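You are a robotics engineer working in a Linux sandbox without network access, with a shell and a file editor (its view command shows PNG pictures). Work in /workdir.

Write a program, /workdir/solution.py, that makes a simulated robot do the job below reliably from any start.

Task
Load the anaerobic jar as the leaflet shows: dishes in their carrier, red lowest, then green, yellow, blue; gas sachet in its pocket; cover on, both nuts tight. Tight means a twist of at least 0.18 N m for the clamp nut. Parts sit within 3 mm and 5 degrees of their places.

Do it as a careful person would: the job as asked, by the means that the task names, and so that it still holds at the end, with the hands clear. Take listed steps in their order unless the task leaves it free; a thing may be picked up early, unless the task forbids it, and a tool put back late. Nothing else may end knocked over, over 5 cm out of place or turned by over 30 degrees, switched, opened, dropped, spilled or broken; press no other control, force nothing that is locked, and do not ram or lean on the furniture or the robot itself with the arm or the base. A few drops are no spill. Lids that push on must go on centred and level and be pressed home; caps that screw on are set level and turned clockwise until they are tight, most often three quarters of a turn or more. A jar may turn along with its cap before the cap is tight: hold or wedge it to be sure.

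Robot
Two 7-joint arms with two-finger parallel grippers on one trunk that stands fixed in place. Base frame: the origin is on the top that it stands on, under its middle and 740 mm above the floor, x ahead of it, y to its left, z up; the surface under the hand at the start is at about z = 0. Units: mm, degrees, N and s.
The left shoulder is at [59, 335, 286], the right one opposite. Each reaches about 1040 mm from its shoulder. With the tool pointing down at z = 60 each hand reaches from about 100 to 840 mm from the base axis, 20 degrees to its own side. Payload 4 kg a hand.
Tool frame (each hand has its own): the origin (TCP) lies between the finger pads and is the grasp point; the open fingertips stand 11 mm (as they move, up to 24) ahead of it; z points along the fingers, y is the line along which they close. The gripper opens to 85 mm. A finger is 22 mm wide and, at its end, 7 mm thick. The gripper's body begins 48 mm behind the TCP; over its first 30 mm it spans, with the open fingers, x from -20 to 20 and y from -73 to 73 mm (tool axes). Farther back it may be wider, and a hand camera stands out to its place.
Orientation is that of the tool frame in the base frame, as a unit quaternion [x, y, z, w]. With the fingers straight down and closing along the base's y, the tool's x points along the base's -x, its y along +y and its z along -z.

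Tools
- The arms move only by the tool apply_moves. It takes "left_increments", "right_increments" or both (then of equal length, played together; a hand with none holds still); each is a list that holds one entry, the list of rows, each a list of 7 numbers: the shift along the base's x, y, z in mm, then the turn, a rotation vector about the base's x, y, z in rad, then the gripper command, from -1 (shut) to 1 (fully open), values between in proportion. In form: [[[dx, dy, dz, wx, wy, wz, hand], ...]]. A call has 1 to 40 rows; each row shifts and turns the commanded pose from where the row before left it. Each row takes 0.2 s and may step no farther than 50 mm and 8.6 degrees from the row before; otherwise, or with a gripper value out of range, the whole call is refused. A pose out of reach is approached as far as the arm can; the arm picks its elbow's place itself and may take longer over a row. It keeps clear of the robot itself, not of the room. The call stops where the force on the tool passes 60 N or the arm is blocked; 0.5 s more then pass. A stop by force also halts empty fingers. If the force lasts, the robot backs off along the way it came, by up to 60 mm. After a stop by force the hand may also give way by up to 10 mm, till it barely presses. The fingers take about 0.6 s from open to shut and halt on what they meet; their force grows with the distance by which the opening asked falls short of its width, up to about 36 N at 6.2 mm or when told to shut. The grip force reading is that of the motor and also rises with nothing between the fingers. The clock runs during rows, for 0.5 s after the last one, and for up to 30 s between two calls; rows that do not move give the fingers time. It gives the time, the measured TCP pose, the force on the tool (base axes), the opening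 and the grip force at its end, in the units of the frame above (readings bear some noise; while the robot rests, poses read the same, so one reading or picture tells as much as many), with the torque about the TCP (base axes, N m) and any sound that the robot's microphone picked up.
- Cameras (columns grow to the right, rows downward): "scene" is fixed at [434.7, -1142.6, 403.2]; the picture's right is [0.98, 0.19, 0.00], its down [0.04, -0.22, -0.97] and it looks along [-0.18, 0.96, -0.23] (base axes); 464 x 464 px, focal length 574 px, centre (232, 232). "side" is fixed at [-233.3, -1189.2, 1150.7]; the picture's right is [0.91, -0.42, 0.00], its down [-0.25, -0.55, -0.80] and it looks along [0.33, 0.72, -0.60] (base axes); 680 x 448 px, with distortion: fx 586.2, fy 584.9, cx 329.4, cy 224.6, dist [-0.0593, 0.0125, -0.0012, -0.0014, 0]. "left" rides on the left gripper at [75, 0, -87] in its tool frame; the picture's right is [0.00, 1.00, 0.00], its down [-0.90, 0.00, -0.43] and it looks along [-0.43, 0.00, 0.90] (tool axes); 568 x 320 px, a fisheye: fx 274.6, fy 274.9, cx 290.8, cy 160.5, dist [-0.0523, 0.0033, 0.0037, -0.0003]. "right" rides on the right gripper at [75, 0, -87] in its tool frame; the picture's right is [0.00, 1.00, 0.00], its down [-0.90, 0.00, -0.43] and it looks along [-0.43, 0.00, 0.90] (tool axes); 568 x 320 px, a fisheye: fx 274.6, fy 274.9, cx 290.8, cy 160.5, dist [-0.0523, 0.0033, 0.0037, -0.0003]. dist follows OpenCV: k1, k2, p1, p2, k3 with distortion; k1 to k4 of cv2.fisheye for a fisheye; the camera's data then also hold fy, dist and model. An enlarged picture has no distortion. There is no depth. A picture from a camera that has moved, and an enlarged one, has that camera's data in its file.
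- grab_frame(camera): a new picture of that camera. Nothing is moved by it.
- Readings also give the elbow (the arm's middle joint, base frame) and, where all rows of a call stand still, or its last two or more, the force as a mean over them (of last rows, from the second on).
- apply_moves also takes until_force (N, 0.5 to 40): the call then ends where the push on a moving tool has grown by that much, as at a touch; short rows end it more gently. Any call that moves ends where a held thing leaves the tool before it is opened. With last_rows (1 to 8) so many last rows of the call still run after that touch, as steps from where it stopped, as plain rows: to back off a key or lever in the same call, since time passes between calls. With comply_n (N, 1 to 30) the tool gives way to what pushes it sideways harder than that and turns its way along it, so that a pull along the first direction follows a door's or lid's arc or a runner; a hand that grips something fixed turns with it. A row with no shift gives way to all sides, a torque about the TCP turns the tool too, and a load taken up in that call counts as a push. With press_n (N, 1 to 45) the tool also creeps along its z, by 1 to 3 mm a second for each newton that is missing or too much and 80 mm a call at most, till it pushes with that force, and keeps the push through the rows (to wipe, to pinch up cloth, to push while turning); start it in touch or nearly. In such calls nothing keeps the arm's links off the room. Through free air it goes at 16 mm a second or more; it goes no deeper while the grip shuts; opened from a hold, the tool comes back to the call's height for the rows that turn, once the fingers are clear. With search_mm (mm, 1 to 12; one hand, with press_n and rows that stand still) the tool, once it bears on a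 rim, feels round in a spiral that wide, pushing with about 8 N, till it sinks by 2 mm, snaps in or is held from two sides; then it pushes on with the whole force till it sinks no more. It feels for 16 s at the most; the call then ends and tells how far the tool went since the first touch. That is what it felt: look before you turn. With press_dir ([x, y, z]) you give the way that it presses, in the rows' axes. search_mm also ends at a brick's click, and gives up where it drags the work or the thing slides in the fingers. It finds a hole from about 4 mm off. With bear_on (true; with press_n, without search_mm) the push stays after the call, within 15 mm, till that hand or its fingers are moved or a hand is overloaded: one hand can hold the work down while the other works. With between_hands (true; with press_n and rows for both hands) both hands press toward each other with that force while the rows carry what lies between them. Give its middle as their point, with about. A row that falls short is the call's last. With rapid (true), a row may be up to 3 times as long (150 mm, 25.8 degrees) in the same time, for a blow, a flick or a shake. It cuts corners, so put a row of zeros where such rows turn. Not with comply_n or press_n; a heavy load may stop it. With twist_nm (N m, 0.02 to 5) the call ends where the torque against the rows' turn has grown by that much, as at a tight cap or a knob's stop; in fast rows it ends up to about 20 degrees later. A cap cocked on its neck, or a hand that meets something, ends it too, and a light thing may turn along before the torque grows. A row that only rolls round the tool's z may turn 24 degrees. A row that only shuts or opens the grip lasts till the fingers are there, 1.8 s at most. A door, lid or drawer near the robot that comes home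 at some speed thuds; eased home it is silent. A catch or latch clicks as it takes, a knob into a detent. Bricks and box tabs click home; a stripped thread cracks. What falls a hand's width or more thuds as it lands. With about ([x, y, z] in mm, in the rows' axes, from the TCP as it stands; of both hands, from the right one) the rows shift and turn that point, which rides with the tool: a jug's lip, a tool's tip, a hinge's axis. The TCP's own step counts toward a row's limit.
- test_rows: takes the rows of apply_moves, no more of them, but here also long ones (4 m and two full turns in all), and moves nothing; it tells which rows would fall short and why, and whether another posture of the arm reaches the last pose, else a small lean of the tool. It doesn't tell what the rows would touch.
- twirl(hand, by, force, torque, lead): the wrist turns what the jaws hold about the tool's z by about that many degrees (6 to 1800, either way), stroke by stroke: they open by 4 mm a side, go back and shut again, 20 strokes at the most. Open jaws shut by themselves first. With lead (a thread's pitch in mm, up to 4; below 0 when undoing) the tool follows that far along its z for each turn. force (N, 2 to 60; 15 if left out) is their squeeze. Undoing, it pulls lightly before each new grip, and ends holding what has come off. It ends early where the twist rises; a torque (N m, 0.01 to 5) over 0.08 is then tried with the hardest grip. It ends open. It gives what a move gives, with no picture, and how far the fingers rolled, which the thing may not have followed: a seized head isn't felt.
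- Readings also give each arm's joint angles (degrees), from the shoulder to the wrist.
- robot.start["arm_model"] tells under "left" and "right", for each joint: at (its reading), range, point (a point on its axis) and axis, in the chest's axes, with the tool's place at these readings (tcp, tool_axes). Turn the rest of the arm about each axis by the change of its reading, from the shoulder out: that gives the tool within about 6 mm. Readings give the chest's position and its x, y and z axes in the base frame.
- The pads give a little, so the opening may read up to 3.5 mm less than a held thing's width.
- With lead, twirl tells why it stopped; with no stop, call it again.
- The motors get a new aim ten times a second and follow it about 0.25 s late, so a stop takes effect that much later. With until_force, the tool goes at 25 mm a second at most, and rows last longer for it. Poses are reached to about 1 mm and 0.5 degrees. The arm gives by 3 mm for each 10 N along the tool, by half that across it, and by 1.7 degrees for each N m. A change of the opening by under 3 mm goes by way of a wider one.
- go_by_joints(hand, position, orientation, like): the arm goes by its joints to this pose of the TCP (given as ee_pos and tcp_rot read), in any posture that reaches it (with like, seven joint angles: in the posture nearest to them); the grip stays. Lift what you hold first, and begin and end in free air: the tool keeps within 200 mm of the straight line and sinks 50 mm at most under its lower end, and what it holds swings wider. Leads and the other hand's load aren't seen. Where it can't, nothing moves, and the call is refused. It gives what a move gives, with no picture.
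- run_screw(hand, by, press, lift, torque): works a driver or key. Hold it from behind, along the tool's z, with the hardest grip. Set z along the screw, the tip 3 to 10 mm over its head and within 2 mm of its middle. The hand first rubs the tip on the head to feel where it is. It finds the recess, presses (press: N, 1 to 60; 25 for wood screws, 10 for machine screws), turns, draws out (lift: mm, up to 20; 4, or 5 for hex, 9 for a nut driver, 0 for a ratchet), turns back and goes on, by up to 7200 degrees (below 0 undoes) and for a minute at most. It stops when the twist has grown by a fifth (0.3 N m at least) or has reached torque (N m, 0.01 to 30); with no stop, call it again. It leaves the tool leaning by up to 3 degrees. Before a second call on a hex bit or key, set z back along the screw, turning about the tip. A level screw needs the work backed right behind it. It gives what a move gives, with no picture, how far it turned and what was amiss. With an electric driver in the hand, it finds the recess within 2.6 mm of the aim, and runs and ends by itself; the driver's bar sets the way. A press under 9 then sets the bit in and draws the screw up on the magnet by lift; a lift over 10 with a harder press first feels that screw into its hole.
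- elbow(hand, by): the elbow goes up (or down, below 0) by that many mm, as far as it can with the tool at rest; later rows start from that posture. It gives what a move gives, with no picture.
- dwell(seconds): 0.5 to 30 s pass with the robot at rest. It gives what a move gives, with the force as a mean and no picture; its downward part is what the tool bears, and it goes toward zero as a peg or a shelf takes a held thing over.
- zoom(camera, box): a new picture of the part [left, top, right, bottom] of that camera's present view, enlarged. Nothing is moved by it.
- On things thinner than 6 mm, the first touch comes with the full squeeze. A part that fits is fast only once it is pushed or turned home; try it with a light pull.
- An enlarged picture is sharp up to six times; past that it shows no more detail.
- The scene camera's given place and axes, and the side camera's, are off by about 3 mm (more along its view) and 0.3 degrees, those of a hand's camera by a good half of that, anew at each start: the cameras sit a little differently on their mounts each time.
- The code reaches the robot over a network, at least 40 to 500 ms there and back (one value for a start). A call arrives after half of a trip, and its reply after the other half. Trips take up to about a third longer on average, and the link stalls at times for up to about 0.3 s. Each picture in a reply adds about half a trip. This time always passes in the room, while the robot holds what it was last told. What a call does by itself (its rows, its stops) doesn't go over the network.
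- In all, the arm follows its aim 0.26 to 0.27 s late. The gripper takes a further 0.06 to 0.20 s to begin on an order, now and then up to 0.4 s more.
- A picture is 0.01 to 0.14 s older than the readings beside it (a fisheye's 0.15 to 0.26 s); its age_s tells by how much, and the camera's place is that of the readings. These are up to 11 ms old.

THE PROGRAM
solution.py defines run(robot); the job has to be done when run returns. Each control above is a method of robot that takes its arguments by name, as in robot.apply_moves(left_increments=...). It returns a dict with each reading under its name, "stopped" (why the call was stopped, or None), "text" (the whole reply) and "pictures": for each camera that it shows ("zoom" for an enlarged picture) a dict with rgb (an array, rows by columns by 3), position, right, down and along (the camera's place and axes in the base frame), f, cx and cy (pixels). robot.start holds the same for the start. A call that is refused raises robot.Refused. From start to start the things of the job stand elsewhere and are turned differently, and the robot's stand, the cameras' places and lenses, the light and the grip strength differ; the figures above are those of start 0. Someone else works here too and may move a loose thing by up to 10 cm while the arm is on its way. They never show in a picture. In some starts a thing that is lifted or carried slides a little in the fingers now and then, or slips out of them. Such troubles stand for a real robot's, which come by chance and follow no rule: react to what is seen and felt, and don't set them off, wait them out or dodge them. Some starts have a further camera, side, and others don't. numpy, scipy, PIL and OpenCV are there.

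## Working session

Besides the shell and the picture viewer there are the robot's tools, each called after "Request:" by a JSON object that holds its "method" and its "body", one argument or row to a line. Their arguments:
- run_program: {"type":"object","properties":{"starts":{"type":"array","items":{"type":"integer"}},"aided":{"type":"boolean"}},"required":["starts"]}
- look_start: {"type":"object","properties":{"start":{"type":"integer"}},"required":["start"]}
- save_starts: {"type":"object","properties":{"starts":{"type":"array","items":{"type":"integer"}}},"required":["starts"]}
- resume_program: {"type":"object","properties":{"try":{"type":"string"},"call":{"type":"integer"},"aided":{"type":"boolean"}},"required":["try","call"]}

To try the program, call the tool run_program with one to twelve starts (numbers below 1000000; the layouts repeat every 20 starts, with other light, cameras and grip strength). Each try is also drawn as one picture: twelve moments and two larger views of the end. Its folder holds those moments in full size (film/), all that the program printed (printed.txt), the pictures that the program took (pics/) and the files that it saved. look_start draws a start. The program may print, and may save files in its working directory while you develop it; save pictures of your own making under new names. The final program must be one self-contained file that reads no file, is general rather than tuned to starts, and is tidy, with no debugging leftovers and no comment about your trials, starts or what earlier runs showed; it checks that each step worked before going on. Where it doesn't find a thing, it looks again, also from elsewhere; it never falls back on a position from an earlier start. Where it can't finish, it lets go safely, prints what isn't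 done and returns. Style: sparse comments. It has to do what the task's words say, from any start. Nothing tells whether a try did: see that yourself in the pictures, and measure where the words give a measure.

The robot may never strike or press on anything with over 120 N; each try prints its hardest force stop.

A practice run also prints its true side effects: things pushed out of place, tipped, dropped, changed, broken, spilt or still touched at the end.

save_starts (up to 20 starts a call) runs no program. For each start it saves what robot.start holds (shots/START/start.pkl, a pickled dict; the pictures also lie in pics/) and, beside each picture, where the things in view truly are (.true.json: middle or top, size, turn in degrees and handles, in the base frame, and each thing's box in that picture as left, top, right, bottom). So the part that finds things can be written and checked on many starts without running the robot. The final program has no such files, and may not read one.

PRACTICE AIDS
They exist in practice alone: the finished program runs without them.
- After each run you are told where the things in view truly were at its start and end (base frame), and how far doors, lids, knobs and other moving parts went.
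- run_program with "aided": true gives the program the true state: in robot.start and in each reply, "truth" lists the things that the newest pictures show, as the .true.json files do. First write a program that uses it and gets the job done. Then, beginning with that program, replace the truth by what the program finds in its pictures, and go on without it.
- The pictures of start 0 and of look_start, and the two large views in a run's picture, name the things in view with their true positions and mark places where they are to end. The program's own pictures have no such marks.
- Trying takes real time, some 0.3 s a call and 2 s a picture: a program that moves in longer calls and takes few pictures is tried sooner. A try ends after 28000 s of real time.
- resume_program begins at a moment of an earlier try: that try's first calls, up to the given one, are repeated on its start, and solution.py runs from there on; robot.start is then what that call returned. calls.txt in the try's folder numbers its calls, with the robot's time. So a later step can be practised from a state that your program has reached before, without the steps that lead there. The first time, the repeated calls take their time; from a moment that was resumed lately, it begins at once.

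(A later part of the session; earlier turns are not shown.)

```bash
cd /workdir/dev; cat parts/30_parts.py parts/40_arm.py
```

```text
# ---------------------------------------------------------------- the parts

STUD_X, STUD_TOP, RIM, SEAT_Y, POCKET_Y, JAR_FLOOR = 83.0, 138.0, 118.0, -14.2, 39.0, 8.0
DISH_RADIUS, DISH_HEIGHT, TRAY, SACHET_FOOT, COVER_PLATE = 28.5, 15.0, 3.0, 5.0, 9.0
YELLOWER = np.array([0.5, 0.0, -0.5])
TINTS = {"red": (0.7, -0.35, -0.35), "green": (-0.6, 0.7, -0.1), "yellow": (0.4, 0.3, -0.7), "blue": (-0.65, -0.05, 0.7)}


def jar_edges(eye):
    studs = np.vstack([flanks(np.array([x, 0.0]), 3.0, 122, STUD_TOP - 1.5, eye) for x in (STUD_X, -STUD_X)])
    lug = np.vstack([line((74, 12, 115.5), (92, 12, 115.5), (0, 1, 0)), line((74, -12, 115.5), (92, -12, 115.5), (0, -1, 0)),
                     line((94, -10, 115.5), (94, 10, 115.5), (1, 0, 0))])
    return marked((arc(64.9, RIM, spacing=5), REDDER), (arc(67.8, RIM, spacing=5), -REDDER),
                  (outline(half_turned(lug), 110, eye), LIGHTER), (studs, ANY),
                  (far_side(arc(39.4, 13.5, (0, SEAT_Y)), eye), DARKER),
                  (far_side(rectangle(-25, 25, 30.5, 47.6, 60), eye), DARKER))


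def cover_edges(eye, ears=(STUD_X, -STUD_X)):
    groups = [(half_turned(arc(72, COVER_PLATE, start=16, end=164, spacing=4)), ANY),
              (far_side(arc(13.9, 34, spacing=2.5), eye), LIGHTER),
              (near_side(half_turned(arc(6.7, 11.5, (0, 52), spacing=1.5)), eye), -YELLOWER)]
    for x in ears:
        heading = 0 if x > 0 else 180
        groups += [(arc(11.8, COVER_PLATE, (x, 0), heading - 75, heading + 75, 1.5), ANY),
                   (near_side(arc(3.8, COVER_PLATE, (x, 0), spacing=1), eye), LIGHTER)]
    return marked(*groups)


def carrier_edges(eye):
    rods = np.vstack([flanks(np.array([x, -18.0]), 1.95, 10, 62, eye) for x in (26, -26)])
    return marked((arc(33.9, 2.5, start=110, end=430), ANY), (rods, ANY),
                  (outline(rectangle(-10.6, 10.6, 29.7, 40.6, 99, 2, 1), 79.5, eye), LIGHTER))


def dish_edges(tint, eye):
    band = arc(28.45, 12.05, spacing=2.5)
    return marked((outline(band, 3.2, eye), -tint), (near_side(band, eye)[::2], ANY),
                  (rectangle(-15, 15, -16.5, -5.5, 15.4, 1, 1.3), -tint))


def sachet_edges(eye, lowest=4.0):
    face = 3.7 * np.sign(eye[1])
    bands = [line((-16, face, z), (16, face, z), (0, 0, way)) for z, way in ((89.4, 1), (80.9, -1), (14.2, 1), (5.7, -1))
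             if z > lowest and abs(eye[1]) > 15]
    sides = [flanks(np.array(corner), 3.3, lowest, 90, eye) for corner in itertools.product((16.6, -16.6), (0.4, -0.4))]
    sides = [side[(side[:, 3:5] * corner >= 0).all(1)] for side, corner in zip(sides, itertools.product((1, -1), (1, -1)))]
    return marked((far_side(rectangle(-19.5, 19.5, -4, 4, 95, 2, 1), eye), ANY), (np.vstack(sides), ANY),
                  *[(band, -YELLOWER) for band in bands])


def nut_edges(eye):
    angles = np.radians(np.arange(25) * 15)
    corners = np.column_stack([np.cos(angles), np.sin(angles)]) * np.where(np.arange(25) % 2, 12.55, 13.65)[:, None]
    star = np.vstack([line((*a, 16.3), (*b, 16.3), (b[1] - a[1], a[0] - b[0], 0), 1.2) for a, b in zip(corners, corners[1:])])
    return marked((outline(star, 6.1, eye), -REDDER), (arc(3.37, 16.8, spacing=0.7), LIGHTER))


def moved_edges(shape, offset, eye):
    edges = shape(carry(inverse(offset), eye))
    edges[:, :9] = (edges[:, :9].reshape(-1, 3, 3) @ offset[:3, :3].T).reshape(-1, 9)
    edges[:, :3] += offset[:3, 3]
    return edges


def past_stack(edges, top, eye):
    """The edges that a stack of dishes of this height does not hide."""
    points = edges[:, :3]
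    shares = np.clip((top - points[:, 2:]) / (eye[2] - points[:, 2:]), 0, 1) * np.linspace(0.1, 1, 8)
    rays = points[:, None, :2] + shares[..., None] * (eye - points)[:, None, :2]
    return edges[(np.linalg.norm(rays, axis=2) > DISH_RADIUS + 0.5).all(1)]


def drum(radius, top, centre=(0, 0), inner=0.0):
    """Points on the side and the top of an upright cylinder or tube."""
    side = [arc(radius, z, centre, spacing=7)[:, :3] for z in np.arange(top, 0, -12)]
    return np.vstack(side + [arc(r, top, centre, spacing=7)[:, :3] for r in np.arange(inner, radius, 10)])


def block(half_x, y0, y1, z0, z1):
    return box_points((-half_x, y0, z0), (half_x, y1, z1), 8)


class Grip:
    """The tool's pose on a part, from the point where the fingertips come to lie."""

    def __init__(self, tips, yaw, pitch, width, cost=0.0):
        x, y, z = tips
        lift = 11 * abs(np.sin(np.radians(pitch))) if z < 10 else 0.0
        self.pose = tool(x, y, z + lift, yaw, pitch) @ place(z=-tip_ahead(width))
        self.width, self.pitch, self.cost = width, pitch, cost + abs(pitch) / 150


class Kind:
    """A sort of part.

    edges: what close pictures show of it; solid: points on its surface; period: the turn after which it
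    looks the same; signs: rings (shade, z, inner and outer radius, bad and good share) that wide pictures show.
    """

    def __init__(self, edges, solid, period, signs=(), grips=()):
        self.edges, self.solid, self.period, self.signs, self.grips = edges, np.vstack(solid), period, signs, grips
        self.radius, self.height = np.linalg.norm(self.solid[:, :2], axis=1).max(), self.solid[:, 2].max()


PITCHES = (0, 14, -14, 28, -28)
STUDS = [(STUD_X, 0), (-STUD_X, 0)]
JAR = Kind(jar_edges, [drum(72, RIM, inner=58), *[drum(13, 116, at) for at in STUDS],
                       *[drum(3, STUD_TOP, at) for at in STUDS]], 360,
           [("red", RIM, 64, 69, 0.05, 0.5), ("red", RIM, 50, 58, 0.25, 0), ("plain", JAR_FLOOR, 0, 55, 0, 0.5)])
CARRIER = Kind(carrier_edges, [drum(34, TRAY), drum(1.8, 65, (26, -17.8)), drum(1.8, 65, (-26, -17.8)),
                               block(6, 29.5, 32.5, 0, 80), block(10.5, 29.7, 40.4, 80, 100)], 360,
               [("plain", TRAY, 0, 32, 0.3, 1), ("dark", TRAY, 0, 30, 0.9, 0.2), ("bench", 0, 39, 47, 0.2, 0.9),
                ("dark", 92, 29, 41, -0.02, 0.06)],
               [Grip((0, 35, 82), yaw, pitch, 11) for yaw in (0, 180) for pitch in PITCHES]
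               + [Grip((0, 35, 82), yaw, pitch, 21, 0.45) for yaw in (90, -90) for pitch in PITCHES])
DISH_GRIPS = ([Grip((0, 6, 4), yaw, 0, 57) for yaw in (90, -90)]
              + [Grip((0, 0, 4), yaw, pitch, 57, 0.05) for yaw in range(0, 360, 30) for pitch in PITCHES])
DISHES = {colour: Kind(functools.partial(dish_edges, np.array(tint)), [drum(DISH_RADIUS, DISH_HEIGHT)], 360,
                       [(colour, 13, 0, 27, 0.03, 0.9), ("bench", 13, 36, 44, 0.1, 0.9)], DISH_GRIPS)
          for colour, tint in TINTS.items()}
SACHET = Kind(sachet_edges, [block(20, -4, 4, 0, 95)], 180,
              [("dark", 4, 0, 28, 0.1, 0.7), ("bench", 0, 48, 58, 0.2, 0.9), ("bench", 70, 0, 6, 0.7, 0.1)],
              [Grip((0, -6, 83), yaw, pitch, 40) for yaw in (90, -90) for pitch in PITCHES])
STAND = Kind(None, [block(35, -25, 25, 0, 4), block(26, -10, 10, 4, 30)], 180)
COVER = Kind(cover_edges, [drum(72, COVER_PLATE), drum(14, 36), drum(7, 21, (0, 52)), drum(7, 21, (0, -52)),
                           *[drum(12, COVER_PLATE, at) for at in STUDS]], 180,
             [("plain", COVER_PLATE, 20, 68, 0.4, 1), ("dark", 30, 0, 12, 0, 0.7), ("bench", COVER_PLATE, 80, 90, 0, 0.9)],
             [Grip((0, 0, 14), side + off, pitch, 28, abs(off) / 300) for side in (90, -90) for off in (0, 25, -25)
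              for pitch in PITCHES[:3]])
NUT = Kind(nut_edges, [drum(13, 17)], 30, [("red", 15, 0, 12, 0.1, 0.9), ("bench", 15, 19, 28, 0.1, 0.8)],
           [Grip((0, 0, 7), yaw, pitch, 25) for yaw in range(15, 360, 30) for pitch in PITCHES])


class Part:
    """A thing of the job; it rides with its holder, which is another part, an arm or None for the bench."""

    def __init__(self, name, kind):
        self.name, self.kind, self.holder, self.offset = name, kind, None, None
        self.grip, self.lost, self.seated, self.failures = None, True, False, 0

    @property
    def pose(self):
        return self.offset if self.holder is None else self.holder.pose @ self.offset

    def seen_at(self, pose):
        self.offset = pose if self.holder is None else inverse(self.holder.pose) @ pose

    def pass_to(self, holder):
        pose, self.holder = self.pose, holder
        self.seen_at(pose)

    def rides_on(self, other):
        return self is other or self.holder is other or (isinstance(self.holder, Part) and self.holder.rides_on(other))

    def root(self):
        return self.holder.root() if isinstance(self.holder, Part) else self

    def twins(self, pose):
        return [pose @ place(yaw=yaw) for yaw in range(0, 360, self.kind.period)]


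# ---------------------------------------------------------------- arms

FULL_OPENING, STRIDE, SPIN = 85.0, 45.0, 8.4


class Arm:
    def __init__(self, link, side):
        self.link, self.side = link, side
        self.outward = 1 if side == "left" else -1
        model = link.reply["arm_model"][side]
        joints = np.array(model["point"]) + link.reply["chest position"]
        self.shoulder = np.array([*joints[0, :2], joints[1, 2]])
        self.upper = np.linalg.norm(joints[3] - self.shoulder)
        self.fore = np.linalg.norm(joints[5] - joints[3])
        self.hand = np.linalg.norm(np.subtract(model["tcp"], model["point"][5]))
        self.mount = np.zeros(6)
        self.grip = 1.0
        self.first_view = View(link.reply["pictures"][side], self.mount, self.pose, self.opening)
        self.rest = tool(290, self.shoulder[1], 400, 90 * self.outward)
        self.calibrated = False

    def reading(self, name):
        return np.array(self.link.state[f"{self.side}_{name}"], float)

    @property
    def pose(self):
        pose = place(*self.reading("ee_pos"))
        pose[:3, :3] = Rotation.from_quat(self.reading("tcp_rot")).as_matrix()
        return pose

    @property
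    def opening(self):
        return float(self.reading("width"))

    def posture(self, pose):
        """With the elbow up: the elbow and wrist points; the angles of shoulder, elbow, wrist and roll."""
        axis = pose[:3, 2]
        wrist = pose[:3, 3] - self.hand * axis
        dx, dy, dz = wrist - self.shoulder
        out = np.hypot(dx, dy) + 1e-9
        cosine = (out ** 2 + dz ** 2 - self.upper ** 2 - self.fore ** 2) / (2 * self.upper * self.fore)
        bend = np.arccos(np.clip(cosine, -1, 1))
        lean = np.arctan2(out, dz) - np.arctan2(self.fore * np.sin(bend), self.upper + self.fore * np.cos(bend))
        elbow = self.shoulder + self.upper * np.array([np.sin(lean) * dx / out, np.sin(lean) * dy / out, np.cos(lean)])
        fore = unit(wrist - elbow)
        across = np.array([-dy, dx, 0.0]) / out
        hinge = np.cross(fore, axis)
        hinge = hinge * np.sign(hinge @ across) + 0.05 * across
        roll = np.arctan2(hinge @ pose[:3, 0], -hinge @ pose[:3, 1])
        flex = np.arccos(np.clip(fore @ axis, -1, 1))
        return elbow, wrist, *np.degrees([lean, bend, flex, roll])

    def roll(self, pose):
        return self.posture(pose)[-1]

    def reach(self, pose):
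        """From 0 (out of reach) to 1 (all joints well inside their ranges)."""
        _, wrist, _, bend, flex, roll = self.posture(pose)
        out = wrist[:2] - self.shoulder[:2]
        bearing = np.degrees(np.arctan2(out[1], out[0])) * self.outward
        return float(min(ramp(bend, 143.5, 137), ramp(bend, 18, 40), ramp(flex, 114, 102), ramp(abs(roll), 170, 115),
                         ramp(np.linalg.norm(out), 150, 220), ramp(bearing, -125, -105), ramp(bearing, 75, 50)))

    def sweep(self, start, end):
        """Poses from start to end round the arm's base, the wrist rolling the way that it can."""
        ends = []
        for pose in (start, end):
            x, y = pose[:2, 3] - self.shoulder[:2]
            lean = Rotation.from_matrix((inverse(tool(0, 0, 0, yaw_of(pose))) @ pose)[:3, :3]).as_rotvec(degrees=True)
            bearing = np.degrees(np.arctan2(y, x))
            roll = self.roll(pose)
            roll += wrap(yaw_of(pose) - bearing + 180 - roll)
            ends.append(np.array([np.hypot(x, y), bearing, pose[2, 3], roll + bearing - 180, *lean]))
        change = ends[1] - ends[0]
        length = np.linalg.norm([change[0], np.radians(change[1]) * max(ends[0][0], ends[1][0]), change[2]])
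        count = int(max(length / STRIDE, np.linalg.norm(change[3:]) / SPIN) * 1.05) + 1
        poses = []
        for out, bearing, z, yaw, *lean in np.linspace(*ends, count + 1):
            x, y = self.shoulder[:2] + out * np.array([np.cos(np.radians(bearing)), np.sin(np.radians(bearing))])
            poses.append(tool(x, y, z, yaw) @ turn(lean))
        return poses

    def rows(self, poses, step, spin):
        """Rows through the poses, slowing down at the ends and at corners."""
        poses = [self.pose, *poses]
        legs = [np.r_[b[:3, 3] - a[:3, 3], turn_between(a, b)] for a, b in zip(poses, poses[1:])]
        legs = [leg for leg in legs if np.abs(leg).max() > 0.02] or [np.zeros(6)]
        rows = []
        for before, leg, after in zip([None, *legs], legs, [*legs[1:], None]):
            size = max(np.linalg.norm(leg[:3]) / step, np.linalg.norm(leg[3:]) / spin)
            shares = np.ones(max(1, int(np.ceil(size))))
            if np.linalg.norm(leg[:3]) > 12 < step:
                if before is None or unit(before[:3]) @ unit(leg[:3]) < 0.7:
                    shares = np.r_[0.4, shares]
                if after is None or unit(after[:3]) @ unit(leg[:3]) < 0.7:
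                    shares = np.r_[shares, 0.5, 0.2]
            rows += [np.r_[leg[:3], np.radians(leg[3:])] * share for share in shares / shares.sum()]
        return [[*map(float, row), self.grip] for row in rows]

    def still(self, count):
        return [[0.0] * 6 + [self.grip]] * count

    def play(self, rows, **options):
        for first in range(0, len(rows), 40):
            reply = self.link.call("apply_moves", **{f"{self.side}_increments": [rows[first:first + 40]]}, **options)
            if reply["stopped"]:
                return reply["stopped"]
        return None

    def follow(self, poses, step=STRIDE, pause=0, **options):
        """Goes through the poses; returns why it stopped short, if it did."""
        return self.play(self.rows(poses, step, SPIN) + self.still(pause), **options)

    def can_follow(self, poses):
        rows = self.rows(poses[::-(len(poses) // 30 + 2)][::-1], 1e4, 1e4)
        return "every row is in reach" in self.link.call("test_rows", **{f"{self.side}_increments": [rows]})

    def settle(self, pose, within=0.5, tries=4):
        for _ in range(tries):
            off = pose[:3, 3] - self.pose[:3, 3]
            if np.linalg.norm(off * [1, 1, 0.5]) < within and np.linalg.norm(turn_between(self.pose, pose)) < 0.3:
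                return
            self.follow([pose], step=10)

    def ask_opening(self, opening):
        self.grip = float(np.clip(2 * opening / FULL_OPENING - 1, -1, 1))

    def set_opening(self, opening):
        self.ask_opening(opening)
        self.play(self.still(1))

    def spin(self, by, step, sink=0.0, **options):
        """Rolls the upright tool clockwise by so many degrees; returns why it stopped short, if it did."""
        count = max(1, int(np.ceil(abs(by) / step)))
        return self.play([[0.0, 0.0, -sink / count, 0.0, 0.0, -float(np.radians(by)) / count, self.grip]] * count, **options)

    def unwind(self):
        """Goes to the rest pose by the joints, into the posture with the elbow up."""
        _, _, lean, bend, flex, roll = self.posture(self.rest)
        self.link.call("go_by_joints", hand=self.side, position=self.rest[:3, 3].tolist(),
                       orientation=Rotation.from_matrix(self.rest[:3, :3]).as_quat().tolist(),
                       like=[0.0, float(lean), 0.0, float(bend), 0.0, float(flex), float(-self.outward * roll)])


class Link:
    """Passes calls to the robot and keeps its latest readings."""

    def __init__(self, robot):
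        self.robot, self.reply, self.state = robot, robot.start, dict(robot.start)
        note.link = self  #dev

    def call(self, name, **arguments):
        try:
            self.reply = getattr(self.robot, name)(**arguments)
        except self.robot.Refused as refusal:
            raise Trouble(f"{name} was refused: {refusal}") from None
        self.state.update(self.reply)
        self.count = getattr(self, "count", 0) + 1  #dev
        self.shots = getattr(self, "shots", 0) + (name in ("zoom", "grab_frame"))  #dev
        if self.reply.get("stopped"): note("   STOP", name, self.reply["stopped"][:110])  #dev
        for k in self.reply:  #dev
            if "sound" in k or "heard" in k: note("   SOUND", k, self.reply[k])  #dev
        return self.reply
```

```bash
cd /workdir/dev; cat parts/45_survey.py parts/50_plan.py
```

```text
# ---------------------------------------------------------------- the bench from above

SHADES = ("bench", "red", "green", "yellow", "blue", "plain", "dark", "printed")
ROBOT_COLUMNS = [((0, 0), 45), ((60, 332), 55), ((60, -332), 55)]


def shades(view):
    """For each pixel, from 0 to 1, how much it has of each shade; colours are taken against the bench's."""
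    logs = np.log(cv2.GaussianBlur(view.rgb, (0, 0), 0.7) + 8)
    pixels = view.project(box_points((120, -400, 0), (520, 450, 0), 15))
    logs -= np.median(view.sample(pixels, logs)[view.sees(pixels)], axis=0)
    warm, cool, light = logs[..., 0] - logs[..., 1], logs[..., 2] - logs[..., 1], logs.mean(-1)
    colours = [ramp(np.hypot(warm, cool), 0.13, 0.08) * ramp(light, -1.1, -0.9),
               ramp(warm, 0.2, 0.4) * ramp(cool, -0.45, -0.3), ramp(warm, 0.05, -0.08) * ramp(cool, -0.12, -0.22),
               ramp(warm, 0.05, 0.15) * ramp(cool, -0.22, -0.4), ramp(cool, 0.05, 0.14)]
    plain = 1 - np.max(colours, axis=0)
    grain = cv2.GaussianBlur(np.abs(light - cv2.GaussianBlur(light, (0, 0), 3)), (0, 0), 6)
    return np.dstack([*colours, plain, plain * ramp(light, -0.3, -0.6), plain * ramp(grain, 0.02, 0.04)]).astype(np.float32)


class Chart:
    """Wide pictures of the bench, laid over each other at any height."""

    CELL = 3.0

    def __init__(self, views):
        self.layers = [(view, shades(view)) for view in views]
        self.cells = np.stack(np.mgrid[0:720:self.CELL, -540:630:self.CELL, 0:1], -1)[:, :, 0]
        self.levels = {}

    def votes(self, points):
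        """How many pictures show each point, and how many of them in each shade."""
        seen, total = 0, 0
        for view, image in self.layers:
            pixels = view.project(points)
            sees = view.sees(pixels)[..., None]
            seen, total = seen + sees, total + sees * view.sample(pixels, image)
        return seen, total

    def ring(self, shade, z, inner, outer):
        """Round every cell, the share of a ring at that height that has the shade."""
        if z not in self.levels:
            seen, total = self.votes(self.cells + [0, 0, z])
            self.levels[z] = total / np.maximum(seen, 1)
        reach = int(outer / self.CELL) + 1
        radius = np.hypot(*np.mgrid[-reach:reach + 1, -reach:reach + 1]) * self.CELL
        kernel = (radius >= inner) & (radius <= outer)
        return cv2.filter2D(self.levels[z][..., SHADES.index(shade)], -1, kernel / kernel.sum())

    def candidates(self, signs, lift=0.0):
        """Scores and places where the rings have the shares that the signs ask for, the best first."""
        score = np.prod([0.02 + ramp(self.ring(shade, z + lift, inner, outer), none, full)
                         for shade, z, inner, outer, none, full in signs], axis=0)
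        peaks = (score == ndimage.maximum_filter(score, 11)) & (score > 0.04)
        found = [(float(value), place(*cell)) for value, cell in zip(score[peaks], self.cells[peaks])]
        found = [entry for entry in found if all(apart(entry[1], place(*at)) > radius + 12 for at, radius in ROBOT_COLUMNS)]
        return sorted(found, key=lambda entry: -entry[0])

    def surroundings(self, parts):
        """Points on whatever else stands on the bench, as high as the pictures leave room for."""
        cells = self.cells[::3, ::3]
        heights = np.arange(0.0, 331, 15)
        seen, total = self.votes(cells[:, :, None] + heights[:, None] * [0, 0, 1])
        solid = np.cumprod(total[..., SHADES.index("bench")] < np.maximum(0.8, 0.3 * seen[..., 0]), axis=2)
        for part in parts:
            solid[np.linalg.norm(cells[..., :2] - part.pose[:2, 3], axis=-1) < part.kind.radius + 12] = 0
        solid[~ndimage.binary_opening(solid[..., 0], np.ones((2, 2)))] = 0
        top = 15.0 * solid.sum(2)

        # A leaflet leans back from its lower edge.
        printed = total[:, :, 1, SHADES.index("printed")] / np.maximum(seen[:, :, 1, 0], 1) > 0.3
        wide = ndimage.binary_opening(printed & (top > 0), np.ones((9, 9)))
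        paper = ndimage.binary_dilation(wide, iterations=6, mask=top > 0)
        inward = cells[:, :, None, :2] - unit(cells[:, :, None, :2]) * np.arange(0, 200, 9)[:, None]
        index = np.rint((inward - cells[0, 0, :2]) / (3 * self.CELL)).astype(int)
        depth = 9.0 * np.cumprod(top[index[..., 0], index[..., 1]] > 0, axis=2).sum(2)
        top = np.where(paper, np.minimum(top, 1.75 * depth), top)
        self.top, self.paper = top, paper  #dev

        lowest = ndimage.minimum_filter(top, 3)
        i, j, k = np.nonzero((heights <= top[..., None]) & (heights > lowest[..., None] - 15) & (top[..., None] > 0))
        return np.vstack([cells[i, j] + heights[k, None] * [0, 0, 1], *[drum(radius, 330, at) for at, radius in ROBOT_COLUMNS]])
# ---------------------------------------------------------------- planning

CRUISE = 150.0


class Scene:
    """What stands where, and which poses of the hands keep clear of it."""

    def __init__(self, arms):
        self.arms = arms
        self.jar, self.carrier = Part("jar", JAR), Part("carrier", CARRIER)
        self.sachet, self.stand, self.cover = Part("sachet", SACHET), Part("sachet stand", STAND), Part("cover", COVER)
        self.dishes = [Part(f"{colour} dish", kind) for colour, kind in DISHES.items()]
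        self.nuts = [Part("first nut", NUT), Part("second nut", NUT)]
        self.parts = [self.jar, self.cover, *self.dishes, *self.nuts, self.carrier, self.stand, self.sachet]
        self.sachet.holder, self.sachet.offset, self.sachet.lost = self.stand, place(z=SACHET_FOOT), False
        self.surroundings = np.zeros((0, 3))

    def riders(self, part):
        return [other for other in self.parts if other.holder is part]

    def placed(self):
        """The parts that stand somewhere known and are in no hand."""
        return [part for part in self.parts if part.root().holder is None and part.root().offset is not None]

    def note_place(self, part, pose):
        if part.holder is self.stand:
            self.stand.offset = place(*pose[:2, 3], 0, yaw_of(pose))
        part.seen_at(pose)

    def signs(self, part):
        """How the part looks from afar with what lies on it, and how far that is raised."""
        if part is self.stand:
            return SACHET.signs[:3 if self.riders(part) else 2], 0.0
        tops = [other for other in self.riders(part) if other is self.cover or other in self.dishes]
        return (tops[-1].kind.signs, tops[-1].offset[2, 3]) if tops else (part.kind.signs, 0.0)

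    def held_by(self, arm):
        return next((part for part in self.parts if part.holder is arm), None)

    def shape(self, part, bare=False):
        """The edges that the part shows as things stand; bare leaves out those of the dishes in it."""
        stack = [dish for dish in self.dishes if dish.holder is part]
        if stack:
            def edges(eye):
                own = past_stack(carrier_edges(eye), stack[-1].offset[2, 3] + 12, eye)
                return own if bare else np.vstack([own, moved_edges(stack[-1].kind.edges, stack[-1].offset, eye)])
            return edges
        if part is self.jar and self.cover.holder is part and self.cover.seated:
            nuts = [nut for nut in self.nuts if nut.holder is part]
            ears = [x for x, _ in STUDS if all(nut.offset[0, 3] * x < 0 for nut in nuts)]

            def edges(eye):
                cover = moved_edges(functools.partial(cover_edges, ears=ears), place(z=RIM), eye)
                return np.vstack([cover, *[moved_edges(nut_edges, nut.offset, eye)[::3] for nut in nuts]])
            return edges
        if part is self.sachet and isinstance(part.holder, Part):
            return functools.partial(sachet_edges, lowest=30 if part.holder is self.stand else 60)
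        return part.kind.edges

    def obstacles(self, arm=None, without=None, close=None):
        """Points, each with the margin to keep from it; the hand may come right up to the part called close."""
        groups = [(self.surroundings, 12.0)]
        for part in self.placed():
            if not (without and part.rides_on(without)):
                groups.append((carry(part.pose, part.kind.solid), 1.0 if close and part.rides_on(close) else 6.0))
        for other in self.arms:
            if arm and other is not arm:
                groups.append((carry(other.rest, np.vstack([box_points(*box, 30) for box in hand_boxes(60)])), 35.0))
        return np.vstack([np.column_stack([points, np.full(len(points), margin)]) for points, margin in groups])


def clearance(pose, opening, obstacles, load=None):
    """The least room round the hand and its load, beyond the margins."""
    local = (obstacles[:, :3] - pose[:3, 3]) @ pose[:3, :3]
    near = np.hypot(local[:, 0], local[:, 1]) < 165
    boxes = hand_boxes(opening)
    if load:
        points = carry(load.offset, load.kind.solid)
        boxes.append((points.min(0), points.max(0)))
    low, high = np.array(boxes).transpose(1, 0, 2)[:, :, None]
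    outside = np.maximum(np.maximum(low - local[near], local[near] - high), 0)
    return float(np.min(np.linalg.norm(outside, axis=2) - obstacles[near, 3], initial=25.0))


def rate(arm, pose, opening, obstacles, load=None):
    """How good a working pose is, up to 1; at 0 or below it cannot be used."""
    reach = min(arm.reach(pose), arm.reach(at_height(pose, max(pose[2, 3], CRUISE + 30))))
    if reach <= 0:
        return -1.0
    room = clearance(pose, opening, obstacles, load)
    return 0.2 + 0.65 * reach + 0.15 * ramp(room, 0, 15) if room > 0 else -1.0


class Move:
    def __init__(self, score, arm=None, grip=None, source=None, goal=None):
        self.score, self.arm, self.grip, self.source, self.goal = score, arm, grip, source, goal


class Planner:
    """Chooses the arm and the grip for a move, and a stop on the bench where no single grip does it."""

    def __init__(self, scene, part, receiver=None, barred=()):
        self.scene, self.part, self.barred = scene, part, barred
        self.loose = {arm: scene.obstacles(arm, part, part.holder) for arm in scene.arms}
        self.tight = {arm: scene.obstacles(arm, part, receiver) for arm in scene.arms}
        self.known = {}

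    def rated(self, arm, pose, opening, obstacles):
        if any(arm is other and apart(pose, bad) < 15 and np.linalg.norm(turn_between(pose, bad)) < 10
               for other, bad in self.barred):
            return -1.0
        key = (arm.side, opening, obstacles is self.loose, *np.round(pose[:3].ravel(), 2))
            self.known[key] = rate(arm, pose, opening, obstacles[arm])

    def takes(self, source, grips):
        for arm, grip, twin in itertools.product(self.scene.arms, grips, self.part.twins(source)):
            score = self.rated(arm, twin @ grip.pose, grip.width + 18, self.loose)
            if score > 0:
                yield Move(score, arm, grip, twin)

    def ends(self, goal, grips):
        """The arms and grips that can set the part down at the goal."""
        options = [Move(self.rated(arm, goal @ grip.pose, grip.width + 6, self.tight), arm, grip, goal=goal)
                   for arm in self.scene.arms for grip in grips]
        return [option for option in options if option.score > 0]

    def direct(self, source, ends):
        moves = [Move(-1.0)]
        for end, twin in itertools.product(ends, self.part.twins(source)):
            score = self.rated(end.arm, twin @ end.grip.pose, end.grip.width + 18, self.loose)
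            if score > 0:
                worth = min(score, end.score) + 0.1 * (score + end.score - 2) - end.grip.cost
                moves.append(Move(worth, end.arm, end.grip, twin, end.goal))
        return max(moves, key=lambda move: move.score)

    def free_spots(self, near):
        obstacles = self.scene.obstacles(without=self.part)
        spots = box_points((160, -300, 0), (560, 400, 0), 20)[:, :2]
        room = cKDTree(obstacles[:, :2]).query(spots)[0] - self.part.kind.radius
        worth = np.minimum(room, 70) - np.linalg.norm(spots - near[:2, 3], axis=1) / 15
        chosen = []
        for k in np.argsort(-worth):
            if room[k] > 25 and all(np.linalg.norm(spots[k] - other) > 55 for other in chosen):
                chosen.append(spots[k])
        return chosen[:16]

    def by_way_of(self, onward, takes=None):
        """The best move to a free spot, given how well things go on from there."""
        source = self.part.pose
        takes = takes or sorted(self.takes(source, self.part.kind.grips), key=lambda move: move.grip.cost - move.score)
        takes = [move for arm in self.scene.arms for move in [take for take in takes if take.arm is arm][:4]]
        best = Move(-1.0)
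        for (x, y), yaw in itertools.product(self.free_spots(source), range(0, self.part.kind.period, 30)):
            spot = place(x, y, 0, yaw)
            ahead = onward(spot)
            for take in takes if ahead > best.score else ():
                there = self.rated(take.arm, spot @ take.grip.pose, take.grip.width + 10, self.loose)
                first = min(take.score, there) - take.grip.cost
                score = min(first, ahead) + 0.1 * (first + ahead - 2) - apart(spot, source) / 4000
                if min(there, ahead) > 0 and score > best.score:
                    best = Move(score, take.arm, take.grip, take.source, spot)
        return best
```

```bash
cd /workdir/dev; cat parts/60_hands.py
```

```text
# ---------------------------------------------------------------- moving and looking

class Hands:
    """Takes the arms about the bench and finds the parts with their cameras."""

    def __init__(self, robot):
        self.link = Link(robot)
        self.arms = [Arm(self.link, side) for side in ("left", "right")]
        self.scene = Scene(self.arms)
        self.barred = []
        self.surveys = 0

    def hang(self, arm, pose):
        """How far the hand or its load comes below the TCP."""
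        load = self.scene.held_by(arm)
        points = [[0, 0, tip_ahead(0)], *(carry(load.offset, load.kind.solid) if load else [])]
        return -np.min(np.array(points) @ pose[2, :3])

    def above(self, arm, pose, level=CRUISE):
        return at_height(pose, max(pose[2, 3], level + self.hang(arm, pose)))

    def route(self, arm, goal):
        obstacles, load = self.scene.obstacles(), self.scene.held_by(arm)
        hub = tool(370, 220 * arm.outward, 0, 180)
        cruise = max([CRUISE, *(part.pose[2, 3] + part.kind.height + 12 for part in self.scene.placed())])
        for level, stops in itertools.product(cruise + np.array([0, 70, 140]), ([], [hub])):
            marks = [self.above(arm, pose, level) for pose in (arm.pose, *stops, goal)]
            way = [pose for start, end in zip(marks, marks[1:]) for pose in arm.sweep(start, end)]
            room = [clearance(pose, arm.opening, obstacles, load) for pose in way]
            if min(room) > min(0, room[0] - 1, room[-1] - 1) and arm.can_follow([*way, goal]):
                return [*way, goal]
        self.barred.append((arm, goal))
        raise Trouble(f"the {arm.side} hand has no way there")

    def check_load(self, arm):
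        load = self.scene.held_by(arm)
        if load and arm.opening < load.grip.width - 6:
            load.pass_to(None)
            load.offset, load.lost = place(*load.pose[:2, 3], 0, yaw_of(load.pose)), True
            raise Trouble(f"the {load.name} slipped out of the fingers")

    def go(self, arm, poses, **options):
        stopped = arm.follow(poses, **options)
        self.check_load(arm)
        if stopped:
            raise Trouble(f"the {arm.side} arm was stopped: {stopped}")

    def rest(self, arm):
        if np.linalg.norm(arm.pose[:3, 3] - arm.rest[:3, 3]) > 20:
            self.go(arm, self.route(arm, arm.rest))

    def travel(self, arm, goal):
        for other in self.arms:
            if other is not arm:
                self.rest(other)
        self.go(arm, self.route(arm, goal), pause=2)
        note(arm.side, "at", arm.pose, "elbow off", round(np.linalg.norm(arm.reading("elbow") - arm.posture(goal)[0])), "q7", arm.reading("joint angles")[6])  #dev
        if np.linalg.norm(arm.pose[:3, 3] - goal[:3, 3]) > 8 or np.linalg.norm(turn_between(arm.pose, goal)) > 4:
            self.barred.append((arm, goal))
            raise Trouble(f"the {arm.side} arm fell short")
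        if np.linalg.norm(arm.reading("elbow") - arm.posture(goal)[0]) > 90 and abs(arm.roll(goal)) < 125:
            self.link.call("elbow", hand=arm.side, by=200)
            self.go(arm, [goal], pause=2)

    def viewpoint(self, arm, part, attitude, angle):
        """The pose with this attitude from which the camera has the part at that angle from the tool's axis."""
        middle = carry(part.pose, [0, 0, part.kind.height / 2])
        load, level = self.scene.held_by(arm), max(CRUISE, part.pose[2, 3] + part.kind.height + 15)
        if part is self.scene.jar and self.scene.cover.holder is part:
            middle, level = middle + [0, 0, 55], 275
        elif part.kind.radius > 60 and not load:
            level += 45
        pose = self.above(arm, at_height(attitude, 0), level)
        eye, ray = carry(pose, CAMERA_AT), pose[:3, :3] @ [-np.sin(np.radians(angle)), 0, np.cos(np.radians(angle))]
        return place(*(middle - eye - ray * (middle[2] - eye[2]) / ray[2])) @ pose

    def viewpoints(self, part, arms, liked=None):
        """Arms and poses for a look at the part, the handiest first."""
        found = []
        for arm in arms:
            load, start = self.scene.held_by(arm), arm.pose if liked is None else liked
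            attitude = start if load else tool(0, 0, 0, yaw_of(start))
            angles = (20, 8, 32) if not load else {COVER: (0,), NUT: (15, 8)}.get(load.kind, (6, 12))
            obstacles = self.scene.obstacles(arm)
            for yaw, angle in itertools.product(range(-180, 180, 30), angles):
                pose = self.viewpoint(arm, part, place(yaw=yaw) @ attitude, angle)
                score = rate(arm, pose, arm.opening, obstacles, load)
                if score > 0:
                    effort = abs(yaw) / 700 + abs(angle - angles[0]) / 150 + apart(pose, arm.pose) / 3000
                    found.append((score - effort - 0.1 * (apart(arm.pose, arm.rest) < 20), arm, pose))
        return [(arm, pose) for _, arm, pose in sorted(found, key=lambda entry: -entry[0])]

    def picture(self, arm, box=None, subject=None):
        if box is None:
            picture = self.link.call("grab_frame", camera=arm.side)["pictures"][arm.side]
        else:
            picture = self.link.call("zoom", camera=arm.side, box=box)["pictures"]["zoom"]
        view = View(picture, arm.mount, arm.pose, arm.opening)
        view.index = self.link.shots  #dev
        load = self.scene.held_by(arm)
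        if load and load is not subject:
            view.hide(carry(load.pose, load.kind.solid))
        return view

    def close_up(self, arm, part, margin):
        points = carry(part.pose, part.kind.solid)
        pixels = arm.first_view.project(carry(arm.first_view.tool @ inverse(arm.pose), points))
        size = np.array(arm.first_view.rgb.shape[1::-1])
        spare = margin * arm.first_view.focal[0] / np.linalg.norm(points.mean(0) - carry(arm.pose, CAMERA_AT))
        half = np.minimum(max(48, np.ptp(pixels, axis=0).max() / 2 + spare), size / 2)
        centre = np.clip((pixels.min(0) + pixels.max(0)) / 2, half, size - half)
        return self.picture(arm, [int(v) for v in (*(centre - half), *(centre + half))], part)

    def match(self, view, part, spread, turned, free=FLAT, bare=False):
        """Looks for the part in the view near where it should be, and notes its place."""
        edges, turned = self.scene.shape(part, bare), min(turned, part.kind.period / 2)
        yaws = np.arange(-turned, turned + 0.1, 5 if part.kind.radius < 60 else 3)
        try:
            fits = [fit([view], edges, start, free) for start in [part.pose, *search(view, edges, part.pose, spread, yaws)]]
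        except Trouble:
            return False
        pose, share = max(fits, key=lambda entry: entry[1])
        note("match", part.name, "pic", view.index, pose, "share", share, [round(f[1], 2) for f in fits], "was", part.pose)  #dev
        keep(view, part, pose, share)  #dev
        if share < (0.7 if part in self.scene.dishes else 0.55):
            return False
        self.scene.note_place(part, pose)
        return True

    def find(self, part, arms=None, liked=None, spread=14, turned=180, free=FLAT, sides=3):
        """Goes to look at the part, from other sides too if need be; returns the arm and its view."""
        tried = []
        for arm, pose in self.viewpoints(part, arms or self.arms, liked):
            if len(tried) < sides and all(abs(wrap(yaw_of(pose) - yaw)) > 50 for yaw in tried):
                tried.append(yaw_of(pose))
                self.travel(arm, pose)
                view = self.close_up(arm, part, spread)
                if self.match(view, part, spread, turned, free):
                    return arm, view
        part.root().lost = True
        raise Trouble(f"the {part.name} is not where it was expected")

    def calibrate(self, arm):
        """Finds how the camera sits on the hand from views of the jar at different wrist angles."""
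        jar, views = self.scene.jar, []
        options = [pose for _, pose in self.viewpoints(jar, [arm])]
        chosen = options[:1]
        while options and len(chosen) < 3:
            chosen.append(max(options, key=lambda pose: min(100, *(abs(wrap(yaw_of(pose) - yaw_of(other))) for other in chosen))))
        chosen.sort(key=arm.roll, reverse=bool(arm.roll(arm.pose) > 0))
        for pose in chosen:
            self.travel(arm, pose)
            view, before = self.close_up(arm, jar, 12), jar.pose
            if self.match(view, jar, 14, 9, LEVEL):
                jar.offset[2, 3] = 0.0
                views = [*views, view] if apart(before, jar.pose) < 8 else [view]
        jar.lost = len(views) < 2
        if jar.lost:
            raise Trouble("the jar is not where it was expected")
        pose, share = fit(views, JAR.edges, jar.pose, ranges=(4, 3, 2, 1.5, 0.8, 0.6), mounts=True)
        note("calibrated", arm.side, arm.mount, pose, share)  #dev
        if share < 0.5:
            arm.mount[:] = 0.0
            raise Trouble(f"the views of the {arm.side} camera do not agree")
        jar.seen_at(pose)
        arm.calibrated = True

    def survey(self):
        """Wide pictures of the whole bench, from other places each time."""
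        views, shifted = [], (0, -45, 25)[self.surveys % 3]
        self.surveys += 1
        for arm in sorted(self.arms, key=lambda arm: -apart(arm.pose, arm.rest)):
            if not self.scene.held_by(arm):
                arm.ask_opening(FULL_OPENING)
            for x, y, yaw in ((290, 330, 90), (380, 350, 180), (400, 120, 180), (400, 250, -90)):
                self.travel(arm, tool(x + shifted, y * arm.outward, 400, yaw * arm.outward))
                views.append(self.picture(arm))
        return Chart(views)

    def guesses(self, chart, part):
        """Places where the part may stand, the likeliest first."""
        last = part.offset
        others = [other for other in self.scene.placed() if other.holder is None and other is not part and not other.lost]
        found = [(score * (1.0 if last is None or apart(last, pose) < 160 else 0.5), pose)
                 for score, pose in chart.candidates(*self.scene.signs(part))
                 if all(apart(pose, other.pose) > 0.7 * other.kind.radius + 8 for other in others)]
        note("guesses", part.name, [(round(s, 2), p[:2, 3].tolist()) for s, p in found[:3]])  #dev
        return [pose for _, pose in sorted(found, key=lambda entry: -entry[0])[:3]]

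    def take_stock(self):
        """Surveys the bench and measures every part whose place is not known."""
        scene, chart, options = self.scene, self.survey(), {}
        for part in (part for part in scene.parts if part.holder is None):
            places = self.guesses(chart, part)
            if part is scene.stand and not scene.riders(part):
                part.offset = next((pose for pose in places if 15 < apart(pose, part.pose) < 130), part.offset)
            elif part.lost or not any(apart(pose, part.pose) < 12 for pose in places):
                options[part] = places + ([] if part.offset is None else [part.offset])
                part.offset, part.lost = next(iter(options[part]), None), False
        scene.surroundings = chart.surroundings(scene.placed())
        for part in options:
            part.lost = True
        while options:
            active = max(self.arms, key=lambda arm: apart(arm.pose, arm.rest))
            part = min(options, key=lambda part: apart(part.offset, active.pose) if options[part] else 0)
            self.confirm(part, options.pop(part))
        scene.surroundings = chart.surroundings(scene.placed())
        missing = [part.name for part in scene.parts if part.lost]
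        if missing:
            raise Trouble(f"not found: {', '.join(missing)}")

    def confirm(self, part, places):
        arms = [arm for arm in self.arms if not self.scene.held_by(arm)]
        for pose in places:
            part.offset = pose
            try:
                self.find(self.scene.sachet if part is self.scene.stand else part, arms, sides=2)
            except Trouble:
                continue
            part.lost = any(other is not part and other.holder is None and not other.lost
                            and apart(other.pose, part.pose) < 12 for other in self.scene.placed())
            if not part.lost:
                return
        part.offset = places[-1] if places else None
```

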